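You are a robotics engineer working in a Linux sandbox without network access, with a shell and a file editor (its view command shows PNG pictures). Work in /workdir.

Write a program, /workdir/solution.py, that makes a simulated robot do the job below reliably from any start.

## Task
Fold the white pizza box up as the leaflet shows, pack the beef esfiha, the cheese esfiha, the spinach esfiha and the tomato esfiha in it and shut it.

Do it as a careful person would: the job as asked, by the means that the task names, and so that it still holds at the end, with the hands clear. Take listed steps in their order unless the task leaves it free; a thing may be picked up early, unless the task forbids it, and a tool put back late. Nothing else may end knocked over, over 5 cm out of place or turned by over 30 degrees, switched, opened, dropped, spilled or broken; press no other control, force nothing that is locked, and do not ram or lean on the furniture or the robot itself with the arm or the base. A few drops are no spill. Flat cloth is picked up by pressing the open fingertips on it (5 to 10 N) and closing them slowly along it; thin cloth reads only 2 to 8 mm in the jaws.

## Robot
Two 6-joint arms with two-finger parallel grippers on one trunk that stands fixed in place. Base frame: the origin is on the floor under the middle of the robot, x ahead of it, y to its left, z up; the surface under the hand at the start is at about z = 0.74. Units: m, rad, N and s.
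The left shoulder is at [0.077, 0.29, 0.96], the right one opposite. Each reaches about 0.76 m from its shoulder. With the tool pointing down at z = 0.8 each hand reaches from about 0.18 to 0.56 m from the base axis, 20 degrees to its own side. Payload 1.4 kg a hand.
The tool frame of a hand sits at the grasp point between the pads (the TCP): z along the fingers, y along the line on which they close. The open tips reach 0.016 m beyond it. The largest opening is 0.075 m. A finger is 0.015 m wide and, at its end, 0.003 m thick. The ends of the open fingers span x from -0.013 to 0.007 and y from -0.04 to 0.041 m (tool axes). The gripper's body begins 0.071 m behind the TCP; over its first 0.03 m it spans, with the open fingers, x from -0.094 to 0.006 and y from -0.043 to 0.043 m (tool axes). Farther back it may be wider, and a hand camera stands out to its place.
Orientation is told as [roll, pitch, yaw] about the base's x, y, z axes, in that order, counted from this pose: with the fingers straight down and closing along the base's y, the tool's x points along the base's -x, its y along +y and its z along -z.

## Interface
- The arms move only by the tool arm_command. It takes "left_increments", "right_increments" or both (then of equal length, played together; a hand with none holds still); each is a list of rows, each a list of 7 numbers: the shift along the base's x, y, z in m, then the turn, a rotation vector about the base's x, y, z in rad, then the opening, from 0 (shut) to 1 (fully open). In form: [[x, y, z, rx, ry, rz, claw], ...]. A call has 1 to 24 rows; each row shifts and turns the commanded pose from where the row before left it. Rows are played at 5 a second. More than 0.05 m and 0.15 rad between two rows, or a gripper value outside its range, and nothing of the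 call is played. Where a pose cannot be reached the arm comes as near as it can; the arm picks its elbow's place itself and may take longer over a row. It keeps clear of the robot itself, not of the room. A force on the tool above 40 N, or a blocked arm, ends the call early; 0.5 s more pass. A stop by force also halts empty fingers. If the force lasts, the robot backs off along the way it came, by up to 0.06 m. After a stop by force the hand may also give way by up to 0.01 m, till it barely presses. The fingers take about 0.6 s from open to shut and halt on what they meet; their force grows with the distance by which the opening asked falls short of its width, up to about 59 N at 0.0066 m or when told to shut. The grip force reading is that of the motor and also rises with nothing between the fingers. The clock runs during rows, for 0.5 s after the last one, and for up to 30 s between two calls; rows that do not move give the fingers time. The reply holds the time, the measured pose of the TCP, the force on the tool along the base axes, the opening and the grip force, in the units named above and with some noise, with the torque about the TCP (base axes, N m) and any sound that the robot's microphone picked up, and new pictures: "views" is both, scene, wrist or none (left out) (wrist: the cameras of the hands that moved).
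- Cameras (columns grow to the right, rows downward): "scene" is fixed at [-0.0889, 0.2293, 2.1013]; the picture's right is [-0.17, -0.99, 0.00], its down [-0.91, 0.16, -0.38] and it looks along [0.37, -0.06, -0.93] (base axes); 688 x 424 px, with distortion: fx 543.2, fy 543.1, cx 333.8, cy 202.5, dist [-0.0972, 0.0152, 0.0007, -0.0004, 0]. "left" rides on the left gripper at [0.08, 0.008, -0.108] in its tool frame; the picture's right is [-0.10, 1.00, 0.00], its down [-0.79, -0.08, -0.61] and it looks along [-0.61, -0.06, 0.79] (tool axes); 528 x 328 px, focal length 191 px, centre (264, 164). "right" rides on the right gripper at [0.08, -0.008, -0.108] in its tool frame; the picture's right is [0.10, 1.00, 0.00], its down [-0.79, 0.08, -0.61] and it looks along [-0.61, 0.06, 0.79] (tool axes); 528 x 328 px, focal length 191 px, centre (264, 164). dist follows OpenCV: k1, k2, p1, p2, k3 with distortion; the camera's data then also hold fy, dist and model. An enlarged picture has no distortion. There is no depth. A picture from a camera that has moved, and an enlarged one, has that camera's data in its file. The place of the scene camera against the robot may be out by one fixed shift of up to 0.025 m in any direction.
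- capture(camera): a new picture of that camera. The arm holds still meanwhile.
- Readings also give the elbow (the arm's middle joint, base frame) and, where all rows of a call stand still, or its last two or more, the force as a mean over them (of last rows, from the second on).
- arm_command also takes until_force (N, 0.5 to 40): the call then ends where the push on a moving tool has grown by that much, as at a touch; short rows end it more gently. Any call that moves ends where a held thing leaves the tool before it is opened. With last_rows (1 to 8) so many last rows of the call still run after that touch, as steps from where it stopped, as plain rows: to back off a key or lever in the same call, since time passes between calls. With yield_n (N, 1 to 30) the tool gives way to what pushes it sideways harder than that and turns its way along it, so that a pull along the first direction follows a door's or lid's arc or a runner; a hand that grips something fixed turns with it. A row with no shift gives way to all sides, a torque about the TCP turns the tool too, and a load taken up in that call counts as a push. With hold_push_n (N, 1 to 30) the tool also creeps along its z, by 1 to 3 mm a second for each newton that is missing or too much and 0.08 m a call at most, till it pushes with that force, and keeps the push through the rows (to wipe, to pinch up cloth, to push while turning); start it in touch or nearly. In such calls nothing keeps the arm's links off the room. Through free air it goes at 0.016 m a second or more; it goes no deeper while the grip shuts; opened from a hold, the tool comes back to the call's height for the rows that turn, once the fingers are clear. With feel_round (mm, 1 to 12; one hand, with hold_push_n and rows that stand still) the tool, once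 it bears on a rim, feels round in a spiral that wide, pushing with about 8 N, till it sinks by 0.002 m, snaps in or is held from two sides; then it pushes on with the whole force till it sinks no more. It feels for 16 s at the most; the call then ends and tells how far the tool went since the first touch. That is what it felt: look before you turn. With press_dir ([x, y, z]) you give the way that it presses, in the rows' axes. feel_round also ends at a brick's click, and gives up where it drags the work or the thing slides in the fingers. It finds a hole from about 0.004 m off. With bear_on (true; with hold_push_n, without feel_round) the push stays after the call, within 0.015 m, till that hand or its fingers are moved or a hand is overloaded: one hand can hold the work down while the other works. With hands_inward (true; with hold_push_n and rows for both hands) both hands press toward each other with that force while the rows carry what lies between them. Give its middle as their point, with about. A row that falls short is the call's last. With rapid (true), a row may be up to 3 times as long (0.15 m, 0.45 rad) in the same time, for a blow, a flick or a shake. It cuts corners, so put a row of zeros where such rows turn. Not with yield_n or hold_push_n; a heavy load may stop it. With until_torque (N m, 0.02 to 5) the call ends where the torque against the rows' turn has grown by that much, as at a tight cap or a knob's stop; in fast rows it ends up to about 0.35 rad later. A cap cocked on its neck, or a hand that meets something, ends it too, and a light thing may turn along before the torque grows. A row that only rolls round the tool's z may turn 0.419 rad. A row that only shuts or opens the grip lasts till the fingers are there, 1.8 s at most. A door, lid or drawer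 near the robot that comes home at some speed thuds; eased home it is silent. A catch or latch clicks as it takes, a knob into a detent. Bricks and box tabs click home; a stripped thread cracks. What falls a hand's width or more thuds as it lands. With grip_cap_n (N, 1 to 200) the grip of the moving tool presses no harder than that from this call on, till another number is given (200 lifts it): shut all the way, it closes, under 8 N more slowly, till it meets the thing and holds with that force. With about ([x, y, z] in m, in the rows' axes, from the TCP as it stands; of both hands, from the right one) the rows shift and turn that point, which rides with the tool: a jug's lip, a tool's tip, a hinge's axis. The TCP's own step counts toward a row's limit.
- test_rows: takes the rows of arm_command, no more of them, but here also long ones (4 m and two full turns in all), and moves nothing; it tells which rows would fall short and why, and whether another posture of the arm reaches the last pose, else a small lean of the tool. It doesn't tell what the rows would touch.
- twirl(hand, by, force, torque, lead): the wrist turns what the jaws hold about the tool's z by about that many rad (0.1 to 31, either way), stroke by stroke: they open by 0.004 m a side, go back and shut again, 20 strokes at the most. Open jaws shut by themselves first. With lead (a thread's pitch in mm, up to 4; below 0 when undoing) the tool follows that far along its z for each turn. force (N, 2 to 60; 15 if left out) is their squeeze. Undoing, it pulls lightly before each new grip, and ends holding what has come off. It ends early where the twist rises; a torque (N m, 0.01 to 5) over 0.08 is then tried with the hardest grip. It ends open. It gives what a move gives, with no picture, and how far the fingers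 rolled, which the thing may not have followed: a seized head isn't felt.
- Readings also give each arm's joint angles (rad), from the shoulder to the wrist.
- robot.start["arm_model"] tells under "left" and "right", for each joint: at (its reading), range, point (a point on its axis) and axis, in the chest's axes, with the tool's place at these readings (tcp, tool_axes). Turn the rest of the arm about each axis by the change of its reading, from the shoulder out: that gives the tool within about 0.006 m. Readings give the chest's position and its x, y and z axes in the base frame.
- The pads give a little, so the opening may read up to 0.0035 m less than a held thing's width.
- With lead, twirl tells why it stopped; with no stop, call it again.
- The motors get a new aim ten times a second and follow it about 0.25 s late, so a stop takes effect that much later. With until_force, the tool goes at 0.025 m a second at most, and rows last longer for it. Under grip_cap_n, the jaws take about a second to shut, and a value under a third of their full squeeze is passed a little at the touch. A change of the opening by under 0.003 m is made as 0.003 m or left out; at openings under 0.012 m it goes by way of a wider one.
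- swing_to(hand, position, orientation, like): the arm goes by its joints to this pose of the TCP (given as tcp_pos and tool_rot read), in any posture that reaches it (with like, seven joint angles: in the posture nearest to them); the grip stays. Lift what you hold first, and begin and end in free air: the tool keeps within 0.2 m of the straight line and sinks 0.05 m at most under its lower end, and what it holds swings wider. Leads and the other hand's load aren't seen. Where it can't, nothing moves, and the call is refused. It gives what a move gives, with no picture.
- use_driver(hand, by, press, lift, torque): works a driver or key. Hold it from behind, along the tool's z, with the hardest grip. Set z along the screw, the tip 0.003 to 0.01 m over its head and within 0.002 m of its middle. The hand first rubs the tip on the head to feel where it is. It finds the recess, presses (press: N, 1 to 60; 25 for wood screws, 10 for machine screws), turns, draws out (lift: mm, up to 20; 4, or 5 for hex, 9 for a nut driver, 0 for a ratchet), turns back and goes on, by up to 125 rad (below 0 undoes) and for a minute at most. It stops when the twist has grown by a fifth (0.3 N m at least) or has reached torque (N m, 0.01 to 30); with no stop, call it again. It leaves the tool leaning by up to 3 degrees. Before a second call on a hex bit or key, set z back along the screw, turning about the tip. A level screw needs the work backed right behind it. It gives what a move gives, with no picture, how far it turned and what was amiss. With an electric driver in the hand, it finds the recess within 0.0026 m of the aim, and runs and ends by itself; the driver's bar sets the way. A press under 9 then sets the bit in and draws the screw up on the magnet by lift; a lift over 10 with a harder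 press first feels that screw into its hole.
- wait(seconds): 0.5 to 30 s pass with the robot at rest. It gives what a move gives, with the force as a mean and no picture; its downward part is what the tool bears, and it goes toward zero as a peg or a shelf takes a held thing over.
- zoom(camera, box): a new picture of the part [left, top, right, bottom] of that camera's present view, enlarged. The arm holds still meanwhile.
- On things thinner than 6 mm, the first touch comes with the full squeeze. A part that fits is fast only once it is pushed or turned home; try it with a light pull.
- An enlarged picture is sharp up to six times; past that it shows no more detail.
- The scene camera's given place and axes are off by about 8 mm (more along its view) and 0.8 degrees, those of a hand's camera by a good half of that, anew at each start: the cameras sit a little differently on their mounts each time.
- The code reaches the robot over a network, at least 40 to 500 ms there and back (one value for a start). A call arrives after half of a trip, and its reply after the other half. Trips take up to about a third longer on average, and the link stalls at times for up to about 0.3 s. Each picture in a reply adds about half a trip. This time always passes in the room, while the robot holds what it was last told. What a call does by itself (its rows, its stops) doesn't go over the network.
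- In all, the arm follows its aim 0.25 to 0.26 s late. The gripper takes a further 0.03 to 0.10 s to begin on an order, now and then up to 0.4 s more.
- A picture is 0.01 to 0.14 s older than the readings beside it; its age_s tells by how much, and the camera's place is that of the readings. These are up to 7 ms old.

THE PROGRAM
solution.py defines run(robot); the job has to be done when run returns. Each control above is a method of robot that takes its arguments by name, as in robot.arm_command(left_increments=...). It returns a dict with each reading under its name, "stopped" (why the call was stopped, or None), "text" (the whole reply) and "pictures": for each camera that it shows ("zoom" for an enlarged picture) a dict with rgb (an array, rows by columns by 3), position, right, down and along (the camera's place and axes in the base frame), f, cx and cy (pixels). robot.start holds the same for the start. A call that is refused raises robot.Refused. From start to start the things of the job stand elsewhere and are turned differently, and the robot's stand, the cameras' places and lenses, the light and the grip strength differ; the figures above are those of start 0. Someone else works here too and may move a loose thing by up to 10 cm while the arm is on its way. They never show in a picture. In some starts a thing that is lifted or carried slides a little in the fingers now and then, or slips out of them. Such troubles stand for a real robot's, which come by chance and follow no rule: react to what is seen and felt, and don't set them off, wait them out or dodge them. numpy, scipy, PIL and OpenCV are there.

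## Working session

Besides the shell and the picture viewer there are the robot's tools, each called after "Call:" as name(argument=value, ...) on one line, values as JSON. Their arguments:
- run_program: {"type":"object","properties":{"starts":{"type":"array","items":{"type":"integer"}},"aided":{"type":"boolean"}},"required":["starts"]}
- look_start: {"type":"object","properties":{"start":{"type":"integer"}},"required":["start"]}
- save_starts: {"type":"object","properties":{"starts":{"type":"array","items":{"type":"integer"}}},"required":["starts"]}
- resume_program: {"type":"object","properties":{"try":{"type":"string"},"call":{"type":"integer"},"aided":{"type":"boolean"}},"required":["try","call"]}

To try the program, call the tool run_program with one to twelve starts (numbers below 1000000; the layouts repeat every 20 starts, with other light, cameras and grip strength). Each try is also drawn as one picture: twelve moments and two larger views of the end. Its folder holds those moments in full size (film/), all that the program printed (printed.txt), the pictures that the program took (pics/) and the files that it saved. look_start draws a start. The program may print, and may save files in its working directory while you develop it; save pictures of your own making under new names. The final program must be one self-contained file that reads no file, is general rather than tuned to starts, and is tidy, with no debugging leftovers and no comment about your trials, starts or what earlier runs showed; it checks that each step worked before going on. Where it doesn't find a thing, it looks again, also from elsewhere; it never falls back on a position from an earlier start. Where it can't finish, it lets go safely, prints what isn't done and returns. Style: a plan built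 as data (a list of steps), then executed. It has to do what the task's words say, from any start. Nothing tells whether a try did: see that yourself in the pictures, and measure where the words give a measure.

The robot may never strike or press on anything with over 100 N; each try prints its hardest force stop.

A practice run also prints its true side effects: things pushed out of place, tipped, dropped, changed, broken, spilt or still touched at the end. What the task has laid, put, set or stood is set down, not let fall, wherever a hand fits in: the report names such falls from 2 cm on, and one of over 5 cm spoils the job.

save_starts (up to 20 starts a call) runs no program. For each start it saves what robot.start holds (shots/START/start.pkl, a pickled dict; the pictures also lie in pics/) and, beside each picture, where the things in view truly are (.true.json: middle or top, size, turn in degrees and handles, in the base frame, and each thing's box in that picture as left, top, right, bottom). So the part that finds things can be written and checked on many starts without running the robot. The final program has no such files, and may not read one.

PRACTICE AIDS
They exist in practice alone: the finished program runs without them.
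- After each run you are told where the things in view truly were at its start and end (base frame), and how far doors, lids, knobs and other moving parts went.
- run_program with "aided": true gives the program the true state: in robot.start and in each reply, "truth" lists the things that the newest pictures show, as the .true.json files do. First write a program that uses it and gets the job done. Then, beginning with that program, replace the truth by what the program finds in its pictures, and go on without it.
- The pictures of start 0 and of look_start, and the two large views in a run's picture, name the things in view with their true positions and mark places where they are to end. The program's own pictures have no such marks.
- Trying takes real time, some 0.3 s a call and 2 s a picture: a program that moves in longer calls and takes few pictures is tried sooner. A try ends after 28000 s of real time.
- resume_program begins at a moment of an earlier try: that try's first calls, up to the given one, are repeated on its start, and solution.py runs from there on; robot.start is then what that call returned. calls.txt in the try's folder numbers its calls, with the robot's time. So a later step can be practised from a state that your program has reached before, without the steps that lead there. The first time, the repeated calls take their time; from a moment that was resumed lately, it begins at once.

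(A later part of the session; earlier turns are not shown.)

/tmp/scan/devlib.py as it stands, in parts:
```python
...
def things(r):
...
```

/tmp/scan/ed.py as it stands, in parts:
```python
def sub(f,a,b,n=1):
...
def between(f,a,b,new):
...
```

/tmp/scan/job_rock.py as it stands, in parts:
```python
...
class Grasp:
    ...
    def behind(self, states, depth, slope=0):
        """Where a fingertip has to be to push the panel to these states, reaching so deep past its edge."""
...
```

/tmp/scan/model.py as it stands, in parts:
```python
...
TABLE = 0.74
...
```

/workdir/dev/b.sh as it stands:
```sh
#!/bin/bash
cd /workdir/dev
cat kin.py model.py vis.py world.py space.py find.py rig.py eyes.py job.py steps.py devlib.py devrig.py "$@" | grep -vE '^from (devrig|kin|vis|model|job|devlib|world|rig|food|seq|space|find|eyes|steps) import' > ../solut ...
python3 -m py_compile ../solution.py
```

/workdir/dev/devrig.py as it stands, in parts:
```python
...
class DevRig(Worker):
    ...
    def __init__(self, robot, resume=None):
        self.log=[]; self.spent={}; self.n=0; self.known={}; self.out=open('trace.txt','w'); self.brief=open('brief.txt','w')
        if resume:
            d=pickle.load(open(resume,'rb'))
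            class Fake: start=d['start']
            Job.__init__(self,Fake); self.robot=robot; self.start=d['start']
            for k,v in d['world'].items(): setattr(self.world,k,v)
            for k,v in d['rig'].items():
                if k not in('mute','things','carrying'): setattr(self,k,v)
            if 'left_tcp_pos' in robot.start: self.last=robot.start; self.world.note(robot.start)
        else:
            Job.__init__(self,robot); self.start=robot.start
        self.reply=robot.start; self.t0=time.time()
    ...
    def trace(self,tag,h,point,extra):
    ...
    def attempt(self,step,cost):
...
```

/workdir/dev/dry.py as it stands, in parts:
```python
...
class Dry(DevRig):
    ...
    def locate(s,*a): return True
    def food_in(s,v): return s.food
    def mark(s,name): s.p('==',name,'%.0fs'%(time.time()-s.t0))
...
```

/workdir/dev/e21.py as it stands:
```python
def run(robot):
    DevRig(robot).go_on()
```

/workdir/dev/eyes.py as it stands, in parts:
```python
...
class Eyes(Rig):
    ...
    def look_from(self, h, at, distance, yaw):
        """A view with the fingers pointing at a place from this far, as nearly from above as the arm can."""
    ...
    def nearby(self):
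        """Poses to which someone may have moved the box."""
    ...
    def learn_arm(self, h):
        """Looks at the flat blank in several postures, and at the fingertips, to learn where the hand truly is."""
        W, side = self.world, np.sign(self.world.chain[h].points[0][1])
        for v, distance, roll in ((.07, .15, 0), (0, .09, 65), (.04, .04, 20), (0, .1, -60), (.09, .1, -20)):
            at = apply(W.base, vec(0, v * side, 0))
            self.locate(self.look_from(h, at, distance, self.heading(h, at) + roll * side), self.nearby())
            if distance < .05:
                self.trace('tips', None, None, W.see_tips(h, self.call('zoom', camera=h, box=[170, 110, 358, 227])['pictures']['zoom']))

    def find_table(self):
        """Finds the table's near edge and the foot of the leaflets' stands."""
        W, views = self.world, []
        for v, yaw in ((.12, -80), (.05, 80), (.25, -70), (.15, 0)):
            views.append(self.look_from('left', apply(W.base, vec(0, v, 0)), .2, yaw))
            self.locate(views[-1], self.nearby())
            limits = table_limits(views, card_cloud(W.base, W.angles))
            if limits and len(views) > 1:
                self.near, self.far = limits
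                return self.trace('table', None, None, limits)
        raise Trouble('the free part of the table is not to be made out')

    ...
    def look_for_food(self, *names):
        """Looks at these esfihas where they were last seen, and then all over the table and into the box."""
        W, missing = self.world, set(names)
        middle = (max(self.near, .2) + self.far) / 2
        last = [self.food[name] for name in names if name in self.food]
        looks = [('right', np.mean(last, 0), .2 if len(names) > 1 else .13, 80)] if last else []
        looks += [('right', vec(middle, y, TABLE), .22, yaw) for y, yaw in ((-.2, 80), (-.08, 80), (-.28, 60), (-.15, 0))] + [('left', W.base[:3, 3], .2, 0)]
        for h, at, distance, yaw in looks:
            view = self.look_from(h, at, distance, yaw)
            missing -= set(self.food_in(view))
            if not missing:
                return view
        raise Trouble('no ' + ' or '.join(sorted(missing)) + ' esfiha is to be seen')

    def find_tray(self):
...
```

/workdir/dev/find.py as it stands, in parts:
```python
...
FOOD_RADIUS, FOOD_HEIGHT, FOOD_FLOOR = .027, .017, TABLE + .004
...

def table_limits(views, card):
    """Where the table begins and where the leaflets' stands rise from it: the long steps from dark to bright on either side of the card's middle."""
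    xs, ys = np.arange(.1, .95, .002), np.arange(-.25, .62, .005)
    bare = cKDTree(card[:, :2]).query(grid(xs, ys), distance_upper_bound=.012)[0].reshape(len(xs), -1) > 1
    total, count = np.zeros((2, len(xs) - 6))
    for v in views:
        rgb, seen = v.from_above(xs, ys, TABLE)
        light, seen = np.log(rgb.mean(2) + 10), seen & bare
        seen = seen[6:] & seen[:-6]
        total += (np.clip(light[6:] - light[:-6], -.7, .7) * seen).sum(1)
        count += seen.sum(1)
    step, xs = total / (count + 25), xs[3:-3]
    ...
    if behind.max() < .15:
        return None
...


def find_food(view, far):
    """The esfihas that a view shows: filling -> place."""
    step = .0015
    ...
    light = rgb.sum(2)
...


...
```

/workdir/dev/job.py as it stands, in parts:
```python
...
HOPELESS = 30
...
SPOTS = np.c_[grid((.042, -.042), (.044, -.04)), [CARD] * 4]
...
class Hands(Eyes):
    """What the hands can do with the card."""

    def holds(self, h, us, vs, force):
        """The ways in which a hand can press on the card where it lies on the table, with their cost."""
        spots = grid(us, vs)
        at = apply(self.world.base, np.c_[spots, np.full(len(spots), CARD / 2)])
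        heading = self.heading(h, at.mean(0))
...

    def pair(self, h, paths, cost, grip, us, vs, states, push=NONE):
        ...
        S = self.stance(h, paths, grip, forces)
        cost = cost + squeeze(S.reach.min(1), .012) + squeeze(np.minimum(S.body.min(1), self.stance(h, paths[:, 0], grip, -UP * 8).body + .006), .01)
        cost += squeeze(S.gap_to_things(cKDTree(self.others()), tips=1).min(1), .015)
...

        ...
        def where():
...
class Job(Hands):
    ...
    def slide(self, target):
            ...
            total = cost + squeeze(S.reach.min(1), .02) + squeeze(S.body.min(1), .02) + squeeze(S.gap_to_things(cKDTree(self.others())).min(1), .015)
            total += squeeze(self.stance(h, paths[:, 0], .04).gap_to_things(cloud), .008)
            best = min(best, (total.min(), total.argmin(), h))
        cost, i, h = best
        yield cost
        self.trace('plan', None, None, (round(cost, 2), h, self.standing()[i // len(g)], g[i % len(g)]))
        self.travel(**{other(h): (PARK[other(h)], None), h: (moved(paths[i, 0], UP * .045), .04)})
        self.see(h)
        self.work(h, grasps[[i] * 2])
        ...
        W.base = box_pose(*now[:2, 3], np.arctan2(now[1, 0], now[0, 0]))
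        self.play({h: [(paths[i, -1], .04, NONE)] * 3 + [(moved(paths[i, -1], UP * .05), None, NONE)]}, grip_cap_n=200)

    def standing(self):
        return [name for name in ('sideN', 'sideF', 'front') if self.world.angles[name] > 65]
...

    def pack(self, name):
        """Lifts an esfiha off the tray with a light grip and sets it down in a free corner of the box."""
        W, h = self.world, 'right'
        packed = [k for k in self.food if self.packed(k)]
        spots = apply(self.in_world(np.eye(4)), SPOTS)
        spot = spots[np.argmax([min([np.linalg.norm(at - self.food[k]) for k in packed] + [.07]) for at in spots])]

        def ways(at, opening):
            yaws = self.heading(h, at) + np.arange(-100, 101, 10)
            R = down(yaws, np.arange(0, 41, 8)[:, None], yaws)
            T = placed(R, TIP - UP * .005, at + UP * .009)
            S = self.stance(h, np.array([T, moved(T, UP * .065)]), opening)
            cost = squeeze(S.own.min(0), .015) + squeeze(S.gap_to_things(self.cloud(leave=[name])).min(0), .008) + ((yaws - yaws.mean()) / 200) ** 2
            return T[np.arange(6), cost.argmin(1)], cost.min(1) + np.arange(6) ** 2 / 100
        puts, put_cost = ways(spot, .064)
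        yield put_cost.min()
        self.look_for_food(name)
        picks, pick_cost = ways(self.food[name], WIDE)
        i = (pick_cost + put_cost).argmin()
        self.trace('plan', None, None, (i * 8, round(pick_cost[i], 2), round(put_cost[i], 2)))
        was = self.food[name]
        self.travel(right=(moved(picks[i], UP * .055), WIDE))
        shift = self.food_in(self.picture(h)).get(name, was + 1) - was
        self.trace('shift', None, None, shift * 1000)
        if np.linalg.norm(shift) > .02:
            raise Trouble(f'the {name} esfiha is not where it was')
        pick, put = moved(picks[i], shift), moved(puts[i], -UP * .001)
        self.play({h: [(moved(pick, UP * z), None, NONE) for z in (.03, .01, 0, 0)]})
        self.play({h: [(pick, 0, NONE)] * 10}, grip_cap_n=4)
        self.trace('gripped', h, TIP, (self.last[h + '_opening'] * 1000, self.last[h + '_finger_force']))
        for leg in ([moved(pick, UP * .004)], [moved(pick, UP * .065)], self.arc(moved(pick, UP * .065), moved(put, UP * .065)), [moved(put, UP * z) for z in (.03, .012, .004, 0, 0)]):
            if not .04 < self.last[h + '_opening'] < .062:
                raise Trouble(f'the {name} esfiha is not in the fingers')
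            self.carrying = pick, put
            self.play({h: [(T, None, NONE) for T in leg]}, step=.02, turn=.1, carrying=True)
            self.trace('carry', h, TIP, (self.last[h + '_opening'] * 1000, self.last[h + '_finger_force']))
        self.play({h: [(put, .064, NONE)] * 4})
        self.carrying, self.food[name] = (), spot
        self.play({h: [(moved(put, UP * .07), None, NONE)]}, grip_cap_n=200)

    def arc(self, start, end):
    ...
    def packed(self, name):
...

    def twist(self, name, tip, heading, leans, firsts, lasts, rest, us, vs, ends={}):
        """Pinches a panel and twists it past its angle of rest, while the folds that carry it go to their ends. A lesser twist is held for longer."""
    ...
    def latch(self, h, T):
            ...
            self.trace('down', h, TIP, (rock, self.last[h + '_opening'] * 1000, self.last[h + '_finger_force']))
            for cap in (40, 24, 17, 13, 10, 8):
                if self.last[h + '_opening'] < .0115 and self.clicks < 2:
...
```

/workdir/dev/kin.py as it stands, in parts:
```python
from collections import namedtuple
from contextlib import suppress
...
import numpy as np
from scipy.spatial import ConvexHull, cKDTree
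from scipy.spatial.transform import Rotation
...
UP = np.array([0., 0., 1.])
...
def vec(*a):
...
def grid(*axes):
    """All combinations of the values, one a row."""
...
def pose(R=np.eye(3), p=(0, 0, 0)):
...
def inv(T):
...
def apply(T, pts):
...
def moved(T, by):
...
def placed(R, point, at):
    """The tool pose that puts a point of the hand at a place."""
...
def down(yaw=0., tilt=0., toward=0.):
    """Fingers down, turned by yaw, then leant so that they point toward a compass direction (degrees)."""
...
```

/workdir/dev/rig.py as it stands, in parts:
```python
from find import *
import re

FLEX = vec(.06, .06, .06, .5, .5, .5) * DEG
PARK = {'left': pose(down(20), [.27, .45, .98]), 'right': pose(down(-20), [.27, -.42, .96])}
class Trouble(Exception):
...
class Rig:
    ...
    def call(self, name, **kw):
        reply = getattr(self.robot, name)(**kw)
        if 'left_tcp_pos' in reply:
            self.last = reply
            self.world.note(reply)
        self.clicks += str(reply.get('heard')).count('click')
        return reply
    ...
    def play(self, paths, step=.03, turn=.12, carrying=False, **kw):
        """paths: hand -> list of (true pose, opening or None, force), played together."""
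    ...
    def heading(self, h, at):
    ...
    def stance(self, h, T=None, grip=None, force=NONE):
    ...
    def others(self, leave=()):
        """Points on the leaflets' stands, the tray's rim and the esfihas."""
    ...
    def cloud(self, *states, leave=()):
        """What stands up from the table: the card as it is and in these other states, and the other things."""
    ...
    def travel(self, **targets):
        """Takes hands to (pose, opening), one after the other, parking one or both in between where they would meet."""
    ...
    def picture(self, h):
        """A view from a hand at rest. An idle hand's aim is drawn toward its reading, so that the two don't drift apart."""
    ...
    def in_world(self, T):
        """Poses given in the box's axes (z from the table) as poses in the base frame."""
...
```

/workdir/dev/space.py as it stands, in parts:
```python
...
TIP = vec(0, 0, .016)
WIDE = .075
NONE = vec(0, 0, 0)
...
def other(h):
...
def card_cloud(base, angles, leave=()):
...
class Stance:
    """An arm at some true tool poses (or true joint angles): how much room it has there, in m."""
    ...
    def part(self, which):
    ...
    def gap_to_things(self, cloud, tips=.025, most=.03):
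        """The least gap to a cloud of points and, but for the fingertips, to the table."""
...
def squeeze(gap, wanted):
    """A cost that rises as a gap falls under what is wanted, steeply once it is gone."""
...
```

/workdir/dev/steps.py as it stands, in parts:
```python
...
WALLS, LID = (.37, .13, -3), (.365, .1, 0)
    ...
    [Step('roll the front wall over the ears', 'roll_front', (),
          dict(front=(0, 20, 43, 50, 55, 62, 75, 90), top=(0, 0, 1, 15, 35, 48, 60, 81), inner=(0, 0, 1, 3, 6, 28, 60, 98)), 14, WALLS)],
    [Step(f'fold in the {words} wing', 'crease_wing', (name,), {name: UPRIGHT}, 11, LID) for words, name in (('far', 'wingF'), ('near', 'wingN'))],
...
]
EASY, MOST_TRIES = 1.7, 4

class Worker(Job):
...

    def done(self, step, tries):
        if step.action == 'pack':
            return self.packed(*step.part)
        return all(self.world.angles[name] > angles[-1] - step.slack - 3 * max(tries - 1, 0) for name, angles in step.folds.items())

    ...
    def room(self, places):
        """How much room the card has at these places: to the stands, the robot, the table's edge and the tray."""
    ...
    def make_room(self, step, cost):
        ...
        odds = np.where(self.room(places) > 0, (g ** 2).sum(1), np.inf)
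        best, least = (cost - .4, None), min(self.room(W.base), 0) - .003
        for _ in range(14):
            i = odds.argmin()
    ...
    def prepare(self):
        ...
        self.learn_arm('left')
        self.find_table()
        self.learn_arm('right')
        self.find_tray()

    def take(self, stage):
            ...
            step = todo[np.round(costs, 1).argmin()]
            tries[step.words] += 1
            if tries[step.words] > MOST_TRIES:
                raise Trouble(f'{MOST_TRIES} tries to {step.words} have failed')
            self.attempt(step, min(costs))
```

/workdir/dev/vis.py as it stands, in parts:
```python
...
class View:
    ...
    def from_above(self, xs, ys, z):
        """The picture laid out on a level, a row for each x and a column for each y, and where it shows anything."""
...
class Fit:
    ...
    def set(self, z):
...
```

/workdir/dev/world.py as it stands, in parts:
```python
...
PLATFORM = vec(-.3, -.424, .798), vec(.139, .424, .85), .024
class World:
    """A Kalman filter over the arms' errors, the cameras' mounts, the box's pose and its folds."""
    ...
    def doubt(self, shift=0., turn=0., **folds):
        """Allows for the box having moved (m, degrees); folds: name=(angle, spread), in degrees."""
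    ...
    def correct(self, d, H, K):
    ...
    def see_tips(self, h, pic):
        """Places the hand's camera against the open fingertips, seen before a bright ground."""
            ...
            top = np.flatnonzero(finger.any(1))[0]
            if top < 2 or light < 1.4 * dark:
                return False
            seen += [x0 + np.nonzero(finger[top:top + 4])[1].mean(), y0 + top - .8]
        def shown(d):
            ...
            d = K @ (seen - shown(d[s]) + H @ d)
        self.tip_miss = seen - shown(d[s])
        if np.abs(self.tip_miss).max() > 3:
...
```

Call:
resume_program(try="069_start8", call=308, aided=true)

```text
start 8: the program ran to its end; ended at 785 s after 67 calls; force stops 0; side effects: none; picture: runs/072_start8/film.png
truly, at the start (base frame, m): white pizza box middle [0.457, 0.051, 0.741], turned 19.0 degrees; beef esfiha middle [0.513, -0.221, 0.752], turned 120.0 degrees; white pizza box inside top [0.457, 0.052, 0.743], turned 19.0 degrees; cheese esfiha middle [0.483, -0.304, 0.752], turned -170.0 degrees; spinach esfiha middle [0.396, -0.29, 0.752], turned -100.0 degrees; tomato esfiha middle [0.365, -0.372, 0.752], turned -30.0 degrees; white pizza box left side middle [0.348, 0.012, 0.741], turned to 0.0 degrees (shut 90.0, open 0.0); white pizza box left back ear middle [0.309, 0.126, 0.741], turned to 0.0 degrees (shut 90.0, open 0.0); white pizza box left front ear middle [0.389, -0.103, 0.741], turned to -0.0 degrees (shut 90.0, open 0.0); white pizza box back wall middle [0.418, 0.165, 0.741], turned to -0.0 degrees (shut 90.0, open 0.0); esfiha tray middle [0.439, -0.297, 0.744], turned 120.0 degrees; white pizza box left lid wing middle [0.278, 0.242, 0.741], turned to 0.0 degrees (shut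 90.0, open 0.0); white pizza box front wall middle [0.497, -0.063, 0.741], turned to -0.0 degrees (shut 90.0, open 0.0); white pizza box wall top middle [0.506, -0.089, 0.741], turned to -0.0 degrees (shut 90.0, open 0.0); white pizza box inner wall middle [0.515, -0.115, 0.741], turned to 0.0 degrees (shut 90.0, open 0.0); white pizza box lid middle [0.379, 0.274, 0.741], turned to 0.0 degrees (shut 90.0, open 0.0)
truly, at the end (base frame, m): white pizza box middle [0.368, 0.196, 0.741], turned -8.0 degrees; beef esfiha middle [0.513, -0.221, 0.752], turned 120.0 degrees; white pizza box inside top [0.368, 0.198, 0.743], turned -8.0 degrees; cheese esfiha middle [0.483, -0.304, 0.752], turned -170.0 degrees; spinach esfiha middle [0.396, -0.29, 0.752], turned -100.0 degrees; tomato esfiha middle [0.365, -0.372, 0.752], turned -30.0 degrees; white pizza box left back ear middle [0.317, 0.298, 0.766], turned to 89.5 degrees (shut 90.0, open 0.0); white pizza box right back ear middle [0.446, 0.282, 0.766], turned to 84.0 degrees (shut 90.0, open 0.0); white pizza box left side middle [0.277, 0.209, 0.766], turned to 88.8 degrees (shut 90.0, open 0.0); white pizza box back wall middle [0.385, 0.316, 0.742], turned to 0.1 degrees (shut 90.0, open 0.0); white pizza box right side middle [0.459, 0.183, 0.766], turned to 88.8 degrees (shut 90.0, open 0.0); white pizza box wall top middle [0.354, 0.104, 0.79], turned to 79.0 degrees (shut 90.0, open 0.0); white pizza box inner wall middle [0.355, 0.107, 0.767], turned to 100.0 degrees (shut 90.0, open 0.0); white pizza box left front ear middle [0.292, 0.113, 0.766], turned to 89.6 degrees (shut 90.0, open 0.0); white pizza box front wall middle [0.354, 0.1, 0.766], turned to 89.5 degrees (shut 90.0, open 0.0); white pizza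 box lid middle [0.402, 0.43, 0.742], turned to -0.2 degrees (shut 90.0, open 0.0)
truly, parts that move: white pizza box left side turns from 90 (shut) to 0 (open) degrees: 0 at the start, 0 to 146.5 on the way, 88.8 at the end; white pizza box left back ear turns from 90 (shut) to 0 (open) degrees: 0 at the start, -27.9 to 163 on the way, 89.5 at the end; white pizza box left front ear turns from 90 (shut) to 0 (open) degrees: -0 at the start, -27.9 to 163.9 on the way, 89.6 at the end; white pizza box back wall turns from 90 (shut) to 0 (open) degrees: -0 at the start, -1.8 to 0.8 on the way, 0.1 at the end; white pizza box left lid wing turns from 90 (shut) to 0 (open) degrees: 0 at the start, 0 to 0.4 on the way, 0.4 at the end; white pizza box front wall turns from 90 (shut) to 0 (open) degrees: -0 at the start, -3.5 to 91.5 on the way, 89.5 at the end; white pizza box wall top turns from 90 (shut) to 0 (open) degrees: -0 at the start, -0.3 to 97.4 on the way, 79 at the end; white pizza box inner wall turns from 90 (shut) to 0 (open) degrees: 0 at the start, 0 to 109.2 on the way, 100 at the end
. -7.  0.] (array([2., 2.]), 0.0512, 0.1) inner=8 top=9 front=91 [-6.2  5.1  0.1]
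345 roll r [   5.8 -100.4   74.8] F [-1. -8.  1.] (array([2., 1.]), 0.0512, 0.0) inner=14 top=21 fearF=95 fearN=112 [-6.2  5.1  0.1]
346 roll r [  6.1 -90.9  68.8] F [ 3. -1.  3.] (array([3., 2.]), 0.0544, 0.1) top=36 fearF=98 fearN=114 sideF=78 [-6.2  5.1  0.1]
347 roll r [  6.6 -83.5  58.8] F [-1. -3.  5.] (array([3., 3.]), 0.0544, 0.5) top=53 fearF=102 fearN=112 sideF=80 [-6.2  5.1  0.1]
348 roll r [  7.  -79.4  46.6] F [-1. -3.  4.] (array([4., 3.]), 0.0544, 1.0) top=72 fearF=104 fearN=106 sideF=86 [-6.2  5.1  0.1]
349 roll r [  8.7 -81.7  36.4] F [1. 2. 4.] (array([2., 1.]), 0.0516, 1.8) top=93 front=88 fearF=98 fearN=99 sideN=92 sideF=91 [-6.2  5.1  0.1]
350 roll r [  6.9 -79.1  36.4] F [-1. -2. 10.] (array([2., 5.]), 0.044, 1.2) inner=18 fearF=96 [-6.2  5.1  0.1]
351 roll r [  7.  -84.8  23.8] F [-1. -1.  5.] (array([-5.,  1.]), 0.036, 1.0) inner=51 top=92 fearF=90 fearN=90 sideF=89 [-6.2  5.1  0.1]
352 roll r [  7.4 -84.7  16.6] F [3. 5. 3.] (array([-4.,  2.]), 0.0272, 0.8) inner=57 top=97 [-6.2  5.1  0.1]
353 roll r [  6.4 -87.4  15.7] F [3. 3. 8.] (array([-1.,  6.]), 0.02, 14.2) inner=77 top=86 sideN=89 [-6.2  5.1  0.1]
354 roll r [  6.1 -91.2  15.6] F [2. 2. 8.] (array([2., 7.]), 0.0124, 21.5) inner=103 front=90 top=70 fearF=91 sideF=88 [-6.4  5.1  0.1]
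355 down r [  5.9 -93.1  15.2] F [3. 2. 8.] (0, 8.4, 36.3) inner=109 fearF=90 [-6.4  5.1  0.1]
356 down r [  6.2 -92.5  16.2] F [ 4.  3. 18.] (40, 8.4, 39.6)  [-6.4  5.1  0.1]
357 down r [  5.8 -93.   16.3] F [ 0. -2. 27.] (24, 8.4, 39.3) top=72 [-6.4  5.1  0.1]
358 down r [  5.9 -93.   16.3] F [-1. -1. 26.] (17, 8.4, 39.6)  [-6.2  5.1  0.1]
359 down r [  5.9 -93.   16.3] F [ 1. -3. 27.] (13, 8.4, 39.6)  [-6.2  5.1  0.1]
360 down r [  5.9 -93.   16.3] F [ 0. -2. 25.] (10, 8.4, 39.6)  [-6.2  5.3  0.2]
361 down r [  5.9 -93.   16.3] F [-0. -3. 27.] (8, 8.4, 39.7)  [-6.2  5.3  0.2]
364 down r [  7.6 -93.6  14.4] F [-4. -7.  6.] (8, 8.4, 53.7) inner=103 top=78 [-6.2  5.3  0.2]
365 down r [  8.2 -93.2  15.6] F [ 2.  4. 17.] (40, 8.8, 33.7)  [-6.2  5.3  0.2]
366 down r [  7.8 -93.6  15.3] F [ 0.  1. 26.] (24, 8.8, 22.9) inner=101 top=80 [-6.2  5.3  0.2]
HEARD 367 heard: click, click
367 down r [  6.8 -93.3  14.5] F [ 0. -1. 23.] (17, 9.2, 17.7)  [-6.4  5.3  0.2]
375 box [361. 200.  -8.] [-7.   4.2  0.2] sideF=89(+1) top=79(+1) inner=100(-2) front=90(+2)
TIME 155 cpu 7 sim 784 {'arm_command': 141, 'wait': 5, 'capture': 2}
```

```bash
cd /workdir/dev; cut -c1-170 ../runs/069_start3/brief.txt | head -120
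```

```text
29 table 0.139 0.718 
62 food c[10. 10.] t[11.  6.] b[ 8. 10.] s[8. 6.] 
== raise the near side wall 1.2 @62 87s
62 plan ('left', [1.17, 1.66], array([ 0.,  0.,  5., 15.]), array([ -6.7, -29.4])) 
98 box [480. 137.  -0.] [4.3 6.  1.3] bearN=-14(+4) sideN=87(+2) fearN=-14(-1)
== raise the far side wall 20.7 @98 163s
98 plan (0.0, 'left', 'sideN', array([1., 0., 0.])) 
104 pinched l [-92.1   0.9  24.1] F [ 1. -0.  1.] 2.3 sideN=90 bearN=-13 fearN=-13 [2.6 5.4 1.6]
MOVED 105 white pizza [-110.  -11.    1.]
110 box [372. 125.  -1.] [4.6 4.9 1.7] 
110 plan ('left', [0.4, 22.71], array([-25.,   1.,  15., -15.]), array([6.2, 4.5])) 
146 box [371. 127.  -1.] [2.9 5.1 1.5] bearF=-13(-2) sideF=87(-1) fearF=-13(+0)
== fold in the far back ear 0.0 @146 266s
146 plan ('left', [0.05, 30.0], array([  1.,   0., -10., 164.]), array([   0.1, -125. ])) 
158 pinched l [107.3 124.8  27.6] F [-3.  0.  1.] 2.2 bearF=-25 [1.8 5.2 1.5]
169 box [365. 125.   3.] [3.4 5.3 1.4] bearF=85(-3) sideF=82(+0)
== fold in the far back ear 0.0 @169 328s
169 plan ('left', [0.05, 30.0], array([  1.,   0., -10., 164.]), array([   0.1, -125. ])) 
181 pinched l [ 61.6 103.8  31.9] F [-4.  0.  1.] 2.2 bearF=72 [3.7 5.8 1.5]
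191 box [356. 122.   8.] [4.4 6.5 1.4] sideF=75(+1)
== fold in the near front ear 0.8 @191 383s
191 plan ('right', [1.35, 0.82], array([  0.,  12.,  20., 164.]), array([  0.1, 190. ])) 
204 pinched r [ -88.7 -127.5   28. ] F [-1. -1.  0.] 2.0 fearN=7 [4.7 6.3 1.6]
215 box [356. 123.   8.] [4.3 7.2 1.7] fearN=90(-6)
== fold in the near back ear 0.6 @215 444s
215 plan ('left', [0.61, 30.0], array([  1.,   0.,  20., 164.]), array([   0., -125.])) 
227 pinched l [-86.2 127.6  28. ] F [-0.  2.  0.] 2.0 bearN=10 sideN=90 [3.2 7.  1.7]
238 box [354. 121.   8.] [2.9 5.1 1.6] bearN=90(+0)
== fold in the far front ear 30.0 @238 501s
238 plan (0.0, 'left', 'sideF', array([0., 0., 0.])) 
244 pinched l [96.   0.8 23.7] F [ 1. -1.  0.] 2.3 sideF=90 bearN=90 sideN=87 [-2.3  4.6  1.5]
MOVED 245 white pizza [-5. 75. -1.]
250 box [355. 198.  -7.] [1.9 6.9 1.5] sideF=87(-12)
250 plan ('left', [2.54, 30.0], array([  0., -12.,  35., 164.]), array([   3.9, -179.2])) 
250 BACK OFF no clear way for the hands
258 box [355. 198.  -7.] [2.  6.5 1.5] sideF=87(-12)
== fold in the far front ear 2.2 @258 563s
258 plan (0.0, 'left', 'sideN', array([0., 0., 0.])) 
264 pinched l [-91.3   0.2  23.8] F [ 0. -0.  0.] 2.3 sideN=90 sideF=87 [1.2 5.8 1.8]
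270 box [352. 199.  -7.] [2.1 6.4 1.4] sideF=87(-12)
270 plan ('left', [1.27, 30.0], array([  0.,   0.,   5., 164.]), array([   4.2, -179.1])) 
283 pinched l [ 100.9 -128.8   30.6] F [-3.  2.  6.] 2.0 fearF=-6 sideF=75 [3.  5.1 1.5]
295 box [353. 199.  -7.] [2.5 6.  1.5] sideF=76(-1) fearF=89(+0)
== roll the front wall over the ears 0.2 @295 670s
295 plan (0.22301260463255998, array([ 0.,  1.,  5., 15.,  0.]), array([-2.2, 35.4])) 
HEARD 344 heard: click, click
355 box [352. 198.  -7.] [1.8 4.6 1.3] sideF=89(+0) top=83(+0) inner=96(+2) front=89(+2)
== fold in the near wing 10.7 @355 756s
355 plan (0.0, 'left', 'sideF', array([0., 0., 0.])) 
361 pinched l [91.4 -0.5 24.1] F [1. 1. 0.] 2.3 inner=96 front=89 [1.2 3.6 1.3]
MOVED 362 white pizza [   6. -102.    0.]
367 box [363.  97.  -0.] [5.2 5.5 1.8] 
367 plan ('left', [0.94], array([30.,  0.,  5., 15.]), array([ -4.3, 238.8])) 
408 box [362.  96.  -1.] [3.8 5.7 1.8] wingN=90(+4)
== fold in the far wing 0.5 @408 845s
408 plan ('left', [0.5], array([ 10.,   1.,  15., -15.]), array([  4.3, 205.9])) 
430 BACK OFF the edge slipped off the finger
439 box [362.  95.  -1.] [4.3 6.  1.6] 
== fold in the far wing 0.5 @439 886s
439 plan ('left', [0.5], array([ 10.,   1.,  15., -15.]), array([  4.3, 205.9])) 
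477 box [362.  97.  -1.] [3.3 5.5 1.4] 
== raise the back wall and the lid 0.7 @477 949s
477 plan (0.722306626821282, array([-40.,   0.,  10., -15.]), array([ 20.1, -23.6])) 
515 box [362.  98.  -1.] [3.3 6.2 1.6] lid=9(-1) wingF=93(+0) back=35(+0)
== fold in the flap 0.4 @515 1017s
515 plan ('left', [0.36, 30.0], array([  1.,  30.,   0., 130.]), array([0.1, 0. ])) 
527 pinched l [ -0.9 276.9 167.8] F [-0. -2.  0.] 2.2  [2.2 4.8 1.1]
538 box [363.  98.  -2.] [3.7 5.9 1.4] back=27(+1) flap=69(-2)
== pack the beef esfiha 0.1 @538 1071s
542 plan (24, 0.09, 0.1) 
545 shift [-1.5  0.1  0. ] 
547 gripped r [ 249.2 -236.6    9.3] F [3. 1. 0.] (51.5, 7.6) flap=69 wingF=93 [3.8 6.1 1.3]
557 box [363.  99.  -2.] [3.8 6.9 1.6] 
== pack the cheese esfiha 0.2 @557 1108s
561 plan (0, 0.2, 0.19) 
564 shift [ 2.6 -0.6  0. ] 
566 gripped r [ 207.6 -313.     9.3] F [ 1. -1.  1.] (51.7, 3.8)  [3.8 6.7 1.5]
569 BACK OFF a pose is out of reach
578 box [362.  99.  -2.] [3.3 6.9 1.5] 
== pack the cheese esfiha 0.2 @578 1148s
582 plan (0, 0.2, 0.19) 
585 shift [ 2.6 -0.4  0. ] 
587 gripped r [ 209.7 -317.1    8.3] F [-0.  0. -0.] (51.7, 3.1)  [3.3 6.7 1.5]
590 BACK OFF a pose is out of reach
599 box [362.  98.  -2.] [3.2 6.4 1.5] 
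== pack the cheese esfiha 0.2 @599 1186s
603 plan (0, 0.25, 0.19) 
MOVED 604 cheese esfi [22. 55.  0.]
606 shift [23.3 54.1  0. ] 
606 BACK OFF the cheese esfiha is not where it was
614 box [362.  99.  -2.] [3.2 6.7 1.5] 
== pack the cheese esfiha 0.2 @614 1211s
619 plan (24, 0.09, 0.42) 
622 shift [-1.3 -0.3  0. ] 
624 gripped r [ 232.  -261.4    9.3] F [-1. -0.  1.] (51.3, 8.1)  [3.2 6.5 1.5]
634 box [362.  98.  -2.] [2.8 6.4 1.5] 
== pack the spinach esfiha 0.2 @634 1250s
638 plan (0, 0.0, 0.25) 
641 shift [-0.7 -0.1  0. ] 
643 gripped r [ 124.1 -281.8    8.2] F [-0.  1.  0.] (52.2, 7.2)  [2.7 6.  1.4]
653 box [362.  99.  -2.] [3.2 7.2 1.6] 
== pack the tomato esfiha 0.0 @653 1283s
657 plan (0, 0.0, 0.0) 
660 shift [ 0.8 -0.9  0. ] 
662 gripped r [  79.2 -357.3    7.8] F [-3.  0. -1.] (51.8, 4.2)  [3.1 6.9 1.5]
672 box [362.  99.  -2.] [3.1 7.1 1.5] 
== shut the lid 0.6 @672 1316s
703 box [363.  99.  -2.] [3.  4.2 1.4] lid=93(+1) flap=86(+0) inner=96(+9) back=87(+0)
== end @703 1371s
TIME 1371 cpu 199 sim 1551 {'arm_command': 998, 'wait': 116, 'capture': 56, 'zoom': 2}
```

```bash
cd /workdir/dev; python3 - <<'EOF'
from ed import *
between('find.py',"def table_limits(views, card):","def find_food(",'''def brightening(views, xs, things):
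    """How much brighter the bare table gets at each x, for each y in each view; nan where it is not seen."""
    ys, steps = np.arange(-.35, .62, .005), []
    bare = cKDTree(things[:, :2]).query(grid(xs, ys), distance_upper_bound=.012)[0].reshape(len(xs), -1) > 1
    for v in views:
        (before, seen), (behind, seen_too) = (v.from_above(xs + d, ys, TABLE) for d in (-.005, .005))
        steps.append(np.where(seen & seen_too & bare, np.clip(np.log((behind.mean(2) + 10) / (before.mean(2) + 10)), -.7, .7), np.nan))
    return np.hstack(steps)


def foot_of_stands(views, card):
    """Where the bright leaflets rise from the table behind the card, or None."""
    xs = np.arange(card[:, 0].max() - .01, .95, .002)
    steps = brightening(views, xs, card)
    step = np.nansum(steps, 1) / (np.isfinite(steps).sum(1) + 25)
    return xs[step.argmax()] if step.max() > .15 else None


def table_edge(views, things, far):
    """Where the table's top follows on its dark front; the robot's own front if no edge is to be seen."""
    xs = np.arange(.17, far - .3, .002)
    steps = brightening(views, xs, things)
    nearly = maximum_filter1d(np.nan_to_num(steps), 5, axis=0)
    step = vec(*(np.percentile(row[seen], 35) if seen.sum() > 30 else 0 for row, seen in zip(nearly, np.isfinite(steps))))
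    return xs[step > .9 * step.max()].mean() if step.max() > .33 else PLATFORM[1][0]


''')
sub('kin.py',"from scipy.spatial import","from scipy.ndimage import maximum_filter1d\nfrom scipy.spatial import")
between('eyes.py',"    def find_table(self):","    def food_in(",'''    def find_stands(self):
        W, views = self.world, []
        for v, yaw in ((.12, -80), (.05, 80), (.25, -70), (.15, 0)):
            views.append(self.look_from('left', apply(W.base, vec(0, v, 0)), .2, yaw))
            self.locate(views[-1], self.nearby())
            if len(views) > 1 and (far := foot_of_stands(views, card_cloud(W.base, W.angles))):
                self.far = far
                return
        raise Trouble('the free part of the table is not to be made out')

    def find_edge(self):
        """Looks ahead from close to the robot for the table's near edge."""
        W, views = self.world, []
        for h, y in (('right', -.14), ('left', .44), ('left', .14)):
            self.travel(**{other(h): (PARK[other(h)], None), h: (pose(down(), (.255, y, .9)), WIDE)})
            views.append(self.picture(h))
        self.near = table_edge(views, np.r_[card_cloud(W.base, W.angles), self.others()], self.far)
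        self.trace('table', None, None, (self.near, self.far))

''')
sub('eyes.py',"""        middle = (max(self.near, .2) + self.far) / 2
""","")
sub('eyes.py',"vec(middle, y, TABLE)","vec(self.far - .2, y, TABLE)")
sub('eyes.py',"""                self.trace('tips', None, None, W.see_tips(h, self.call('zoom', camera=h, box=[170, 110, 358, 227])['pictures']['zoom']))""",
"""                W.see_tips(h, self.call('zoom', camera=h, box=[170, 110, 358, 227])['pictures']['zoom'])""")
between('world.py',"        self.tip_miss = seen","","""        if np.abs(seen - shown(d[s])).max() < 3:
            self.correct(d, H, K)
""")
sub('world.py',"""            if top < 2 or light < 1.4 * dark:
                return False""","""            if top < 2 or light < 1.4 * dark:
                return""")
sub('steps.py',"""        self.find_table()
        self.learn_arm('right')
        self.find_tray()
""","""        self.find_stands()
        self.learn_arm('right')
        self.find_tray()
        self.find_edge()
""")
sub('rig.py',"import re\n","")
sub('kin.py',"from collections","import re\nfrom collections")
EOF
cat > t53.py <<'EOF'
from devrig import *
for s in (0,3,8):
    st=pickle.load(open(f'/workdir/shots/{s}/start.pkl','rb')); W=World(st)
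    print([ (round(float(S.reach),3),round(float(S.body),3)) for h,y in (('right',-.14),('left',.44),('left',.14)) for S in [Stance(W,h,pose(down(),(.255,y,.9)),WIDE)]])
EOF
python3 t53.py; grep -n "def from_above" -A12 vis.py; cat t47.py; wc -l dry.py
```

```text
[(0.054, 0.089), (0.054, 0.086), (0.054, 0.089)]
[(0.054, 0.089), (0.054, 0.086), (0.054, 0.089)]
[(0.054, 0.089), (0.054, 0.086), (0.054, 0.089)]
39:    def from_above(self, xs, ys, z):
40-        """The picture laid out on a level, a row for each x and a column for each y, and where it shows anything."""
41-        px, depth = self.project(grid(xs, ys, [z]).reshape(len(xs), -1, 3))
42-        return cv2.remap(self.rgb.astype('f4'), px.astype('f4'), None, cv2.INTER_LINEAR), self.sees(px, depth)
43-
44-    def nearness(self):
45-        """Distance to the nearest edge, for 16 directions of the way from bright to dark."""
46-        if self._near is None:
47-            g = np.log(cv2.GaussianBlur(self.gray, (0, 0), .8))
48-            gx, gy = cv2.Sobel(g, cv2.CV_32F, 1, 0) / 8, cv2.Sobel(g, cv2.CV_32F, 0, 1) / 8
49-            edge = (cv2.Canny(np.int16(gx * 4000), np.int16(gy * 4000), 50, 110, L2gradient=True) > 0) & ~self.hidden
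50-            way = np.arctan2(-gy, -gx)
51-            self._near = np.array([cv2.distanceTransform(np.uint8(~(edge & (np.cos(way - a) > .92))), cv2.DIST_L2, 3)
from dry import *
from t42 import truth
import sys
E=[.205,.155,.155,.305,.155,.255,.305,.205,.255,.255,.355,.305,.305,.155,.255,.255,.305,.155,.205,.255]
def setup(s):
    A=Dry(Fake(s)); T=things(truth(s)); A.world.base=true_box(truth(s)); A.near,A.far=E[s],E[s]+.39
    A.food={k:vec(*T[k+' esfiha']['centre'][:2],FOOD_FLOOR) for k in FILLINGS if k+' esfiha' in T}
    if 'esfiha tray' in T: t=T['esfiha tray']; A.tray=box_pose(*t['centre'][:2],(t['yaw']+90)*DEG)
    A.world.see_tips=lambda *a: True
    return A
if __name__=='__main__':
  for s in map(int,sys.argv[1:]):
    print('#########',s); A=setup(s); A.mute+=('pinched','gripped','shift','scoop')
    try: A.learn_arm('left'); A.learn_arm('right')
    except Trouble as e: print('calib',e)
    A.go_on(0)
18 dry.py
```

```bash
cd /workdir/dev; python3 - <<'EOF'
from ed import *
sub('eyes.py',"(.255, y, .9)","(.245, y, .9)")
between('job.py',"    def pack(self, name):","    def twist(self",'''    def pack(self, name):
        """Lifts an esfiha with a light grip and sets it down in a free corner of the box."""
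        h, lift, yaws, tilts = 'right', UP * .065, np.arange(-100, 101, 10), np.arange(0, 41, 8)
        there = [at for k, at in self.food.items() if k != name and self.in_box(k)]
        spots = apply(self.in_world(np.eye(4)), SPOTS)
        spot = spots[np.argmax([min([np.linalg.norm(at - taken) for taken in there] + [.07]) for at in spots])]

        def around(at, yaw, tilt):
            yaw = yaw + self.heading(h, at)
            return placed(down(yaw, tilt, yaw), TIP - UP * .005, at + UP * .009)

        def costs(at, opening):
            T = around(at, yaws, tilts[:, None])
            S = self.stance(h, np.array([T, moved(T, lift)]), opening)
            cost = squeeze(S.own.min(0), .015) + squeeze(S.gap_to_things(self.cloud(leave=[name])).min(0), .008)
            return cost + (yaws / 200) ** 2 + (tilts[:, None] / 80) ** 2
        put_cost = costs(spot, .064)
        yield put_cost.min()
        self.look_for_food(name)
        for _ in range(5):
            was, g = self.food[name], grid(tilts, yaws, yaws)
            opening = .066 if self.in_box(name) else WIDE
            cost = (costs(was, opening)[:, :, None] + put_cost[:, None]).ravel() + ((g[:, 1] - g[:, 2]) / 200) ** 2 + self.waver(len(g))
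            best = np.argsort(cost)[:60]
            arcs = np.stack([around(was + (spot - was) * t + lift, g[best, 1:] @ (1 - t, t), g[best, 0]) for t in np.linspace(0, 1, 9)], 1)
            cost = cost[best] + squeeze(self.stance(h, arcs, .055).own.min(1), .012)
            self.trace('plan', None, None, (g[best[cost.argmin()]], round(cost.min(), 2)))
            if cost.min() > HOPELESS / 2:
                raise Trouble('the fingers do not get round it')
            arc = arcs[cost.argmin()]
            self.travel(right=(moved(arc[0], -UP * .01), opening))
            if name not in self.food_in(self.picture(h)):
                self.look_for_food(name)
            elif np.linalg.norm(self.food[name] - was) < .012:
                self.trace('shift', None, None, (self.food[name] - was) * 1000)
                return self.carry(h, name, moved(arc[0], self.food[name] - was - lift), arc, moved(arc[-1], -lift - UP * .001))
        raise Trouble('it is not where it was')

    def carry(self, h, name, pick, arc, put):
        self.play({h: [(moved(pick, UP * z), None, NONE) for z in (.03, .01, 0, 0)]})
        self.play({h: [(pick, 0, NONE)] * 10}, grip_cap_n=4)
        self.trace('gripped', h, TIP, (self.last[h + '_opening'] * 1000, self.last[h + '_finger_force']))
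        for leg in (moved(pick, UP * vec([.004])), moved(pick, UP * vec([.03], [.065])), arc[1:], moved(put, UP * vec([.03], [.012], [.004], [0], [0])), []):
            if not .04 < self.last[h + '_opening'] < .062:
                raise Trouble('it is not in the fingers')
            self.carrying = pick, put
            self.play({h: [(T, None, NONE) for T in leg]}, step=.02, turn=.1, carrying=True)
            self.trace('carry', h, TIP, (self.last[h + '_opening'] * 1000, self.last[h + '_finger_force']))
        self.play({h: [(put, .064, NONE)] * 4})
        self.carrying, self.food[name] = (), apply(put, TIP) * (1, 1, 0) + UP * FOOD_FLOOR
        self.set_down.add(name)
        self.play({h: [(moved(put, UP * .07), None, NONE)]}, grip_cap_n=200)

    def in_box(self, name):
        return np.abs(apply(inv(self.world.base), self.food[name])[:2]).max() < .075

''')
sub('job.py',"""    def holds(self, h, us, vs, force):""",'''    def waver(self, n):
        """Chance additions to the cost of n ways, so that a step that has failed is not tried in just the same way again."""
        return self.chance.random(n) * min(self.failures, 3) * .4

    def holds(self, h, us, vs, force):''')
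sub('job.py',"        cost = cost + squeeze(S.reach.min(1), .012)","        cost = cost + self.waver(len(cost)) + squeeze(S.reach.min(1), .012)")
sub('job.py',"""            total += squeeze(self.stance(h, paths[:, 0], .04).gap_to_things(cloud), .008)""",
"""            total += squeeze(self.stance(h, paths[:, 0], .04).gap_to_things(cloud), .008) + self.waver(len(total))""")
sub('job.py',"""        self.play({h: [(paths[i, -1], .04, NONE)] * 3 + [(moved(paths[i, -1], UP * .05), None, NONE)]}, grip_cap_n=200)
""","""        self.play({h: [(paths[i, -1], .04, NONE)] * 3 + [(moved(paths[i, -1], UP * .05), None, NONE)]}, grip_cap_n=200)
        W.doubt(**{name: (max(W.angles[name], 84), 4) for name in [self.standing()[i // len(g)]]})
""")
sub('job.py',"""    \"\"\"What the hands can do with the card.\"\"\"
""","""    \"\"\"What the hands can do with the card.\"\"\"

    def __init__(self, robot):
        super().__init__(robot)
        self.chance, self.failures, self.set_down = np.random.default_rng(0), 0, set()
""")
sub('steps.py',"""    def done(self, step, tries):
        if step.action == 'pack':
            return self.packed(*step.part)
""","""    def done(self, step, tries):
        if step.action == 'pack':
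            return self.in_box(*step.part) and (step.part[0] in self.set_down or tries > 2)
""")
sub('steps.py',"EASY, MOST_TRIES = 1.7, 4","EASY, MOST_TRIES = 1.7, 6")
sub('steps.py',"""            tries[step.words] += 1
            if tries[step.words] > MOST_TRIES:
                raise Trouble(f'{MOST_TRIES} tries to {step.words} have failed')
            self.attempt(step, min(costs))
""","""            self.failures = tries[step.words]
            if self.failures == MOST_TRIES:
                raise Trouble(f'{MOST_TRIES} tries to {step.words} have failed')
            self.attempt(step, min(costs) + 2 * (self.failures == 3))
            tries[step.words] += 1
            self.failures = 0
""")
sub('steps.py',"""        best, least = (cost - .4, None), min(self.room(W.base), 0) - .003
""","""        best, least = (cost - .4, None), min(self.room(W.base), 0) - .003
""")
sub('steps.py',"""          dict(front=(0, 20, 43, 50, 55, 62, 75, 90), top=(0, 0, 1, 15, 35, 48, 60, 81), inner=(0, 0, 1, 3, 6, 28, 60, 98)), 14, WALLS)],""",
"""          dict(front=(0, 20, 43, 50, 52, 52, 52, 75, 90), top=(0, 0, 1, 20, 48, 52, 25, 60, 81), inner=(0, 0, 1, 4, 28, 57, 70, 60, 98)), 14, WALLS)],""")
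sub('devrig.py',"if k not in('mute','things','carrying')","if k not in('mute','things','carrying','loud')")
EOF
python3 t47.py 3 2>&1 | tail -5; cut -c1-120 brief.txt | tail -32
```

```text
258 plan (array([  0., -10., -20.]), 0.02) 
269 box [390.  95. -14.]  
== shut the lid 1.5 63s
294 box [390.  95. -14.]  back=88(+0) lid=93(+0) flap=86(+0)
== end 65s
== roll the front wall over the ears 0.2 36s
106 plan (0.16302801321558433, array([  0.,   1.,   5., -15.,   0.]), array([-0.5, 39.3])) 
150 box [370. 125.  -0.]  front=90(+0) top=81(+0) inner=98(+0)
== fold in the far wing 0.7 38s
150 plan ('left', [0.66], array([ 25.,   1.,  10., -15.]), array([ -9.4, 208.7])) 
164 box [370. 125.  -0.]  wingF=89(+0)
== fold in the near wing 5.2 40s
164 plan (0.0, 'left', 'sideN', array([1., 0., 0.])) 
172 box [390.  95. -14.]  
172 plan ('left', [1.5], array([30.,  0.,  5., 15.]), array([-19.2, 219.6])) 
186 box [390.  95. -14.]  wingN=89(+0)
== raise the back wall and the lid 1.6 53s
186 plan (1.5921374441893326, array([-40.,   0.,  10., -15.]), array([  5.9, -25.7])) 
204 box [390.  95. -14.]  back=40(+0) lid=9(+0)
== fold in the flap 0.4 56s
204 plan ('left', [0.36, 30.0], array([  1.,  30.,   0., 130.]), array([0.1, 0. ])) 
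217 box [390.  95. -14.]  flap=68(+0)
== pack the beef esfiha 0.3 58s
219 plan (array([ 24., -10., -20.]), 0.39) 
230 box [390.  95. -14.]  
== pack the cheese esfiha 0.2 59s
232 plan (array([ 0., 80., 80.]), 0.32) 
243 box [390.  95. -14.]  
== pack the spinach esfiha 0.3 60s
245 plan (array([ 24., -20., -40.]), 0.44) 
256 box [390.  95. -14.]  
== pack the tomato esfiha 0.0 62s
258 plan (array([  0., -10., -20.]), 0.02) 
269 box [390.  95. -14.]  
== shut the lid 1.5 63s
294 box [390.  95. -14.]  back=88(+0) lid=93(+0) flap=86(+0)
== end 65s
```

```bash
cd /workdir/dev; python3 - <<'EOF'
from ed import *
sub('job.py',"""        W.doubt(**{name: (max(W.angles[name], 84), 4) for name in [self.standing()[i // len(g)]]})
""","""        W.doubt(**{wall: (max(W.angles[wall], 84), 4)})
""")
sub('job.py',"""        cost, i, h = best
        yield cost
        self.trace('plan', None, None, (round(cost, 2), h, self.standing()[i // len(g)], g[i % len(g)]))
""","""        cost, i, h = best
        yield cost
        wall = self.standing()[i // len(g)]
        self.trace('plan', None, None, (round(cost, 2), h, wall, g[i % len(g)]))
""")
sub('rig.py',"""        reply = getattr(self.robot, name)(**kw)
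""","""        try:
            reply = getattr(self.robot, name)(**kw)
        except self.robot.Refused as refusal:
            raise Trouble(str(refusal)) from refusal
""")
sub('job.py',"for cap in (40, 24, 17, 13, 10, 8):","for cap in (32, 24, 17, 13, 10):")
EOF
cat dry.py | head -20; ./b.sh e21.py && echo ok
```

```text
from devrig import *
class Fake:
    def __init__(s,n): s.start=pickle.load(open(f'/workdir/shots/{n}/start.pkl','rb'))
class Dry(DevRig):
    loud=True
    """No robot: the arms do just what they are told."""
    def call(s,name,**kw):
        s.n+=1
        for h in HANDS: s.world.q[h]=s.world.chain[h].solve(s.aim[h])[0]; s.world.read[h]=s.aim[h].copy()
        s.reply={}; s.last={**s.last,'right_opening':.054}; return {'stopped':None,'text':'','pictures':{'zoom':None}}
    def feel(s,*a): pass
    def prise(s,*a): pass
    def see(s,*a): pass
    def picture(s,h): pass
    def locate(s,*a): return True
    def food_in(s,v): return s.food
    def mark(s,name): s.p('==',name,'%.0fs'%(time.time()-s.t0))
    def save(s): pass
ok
```

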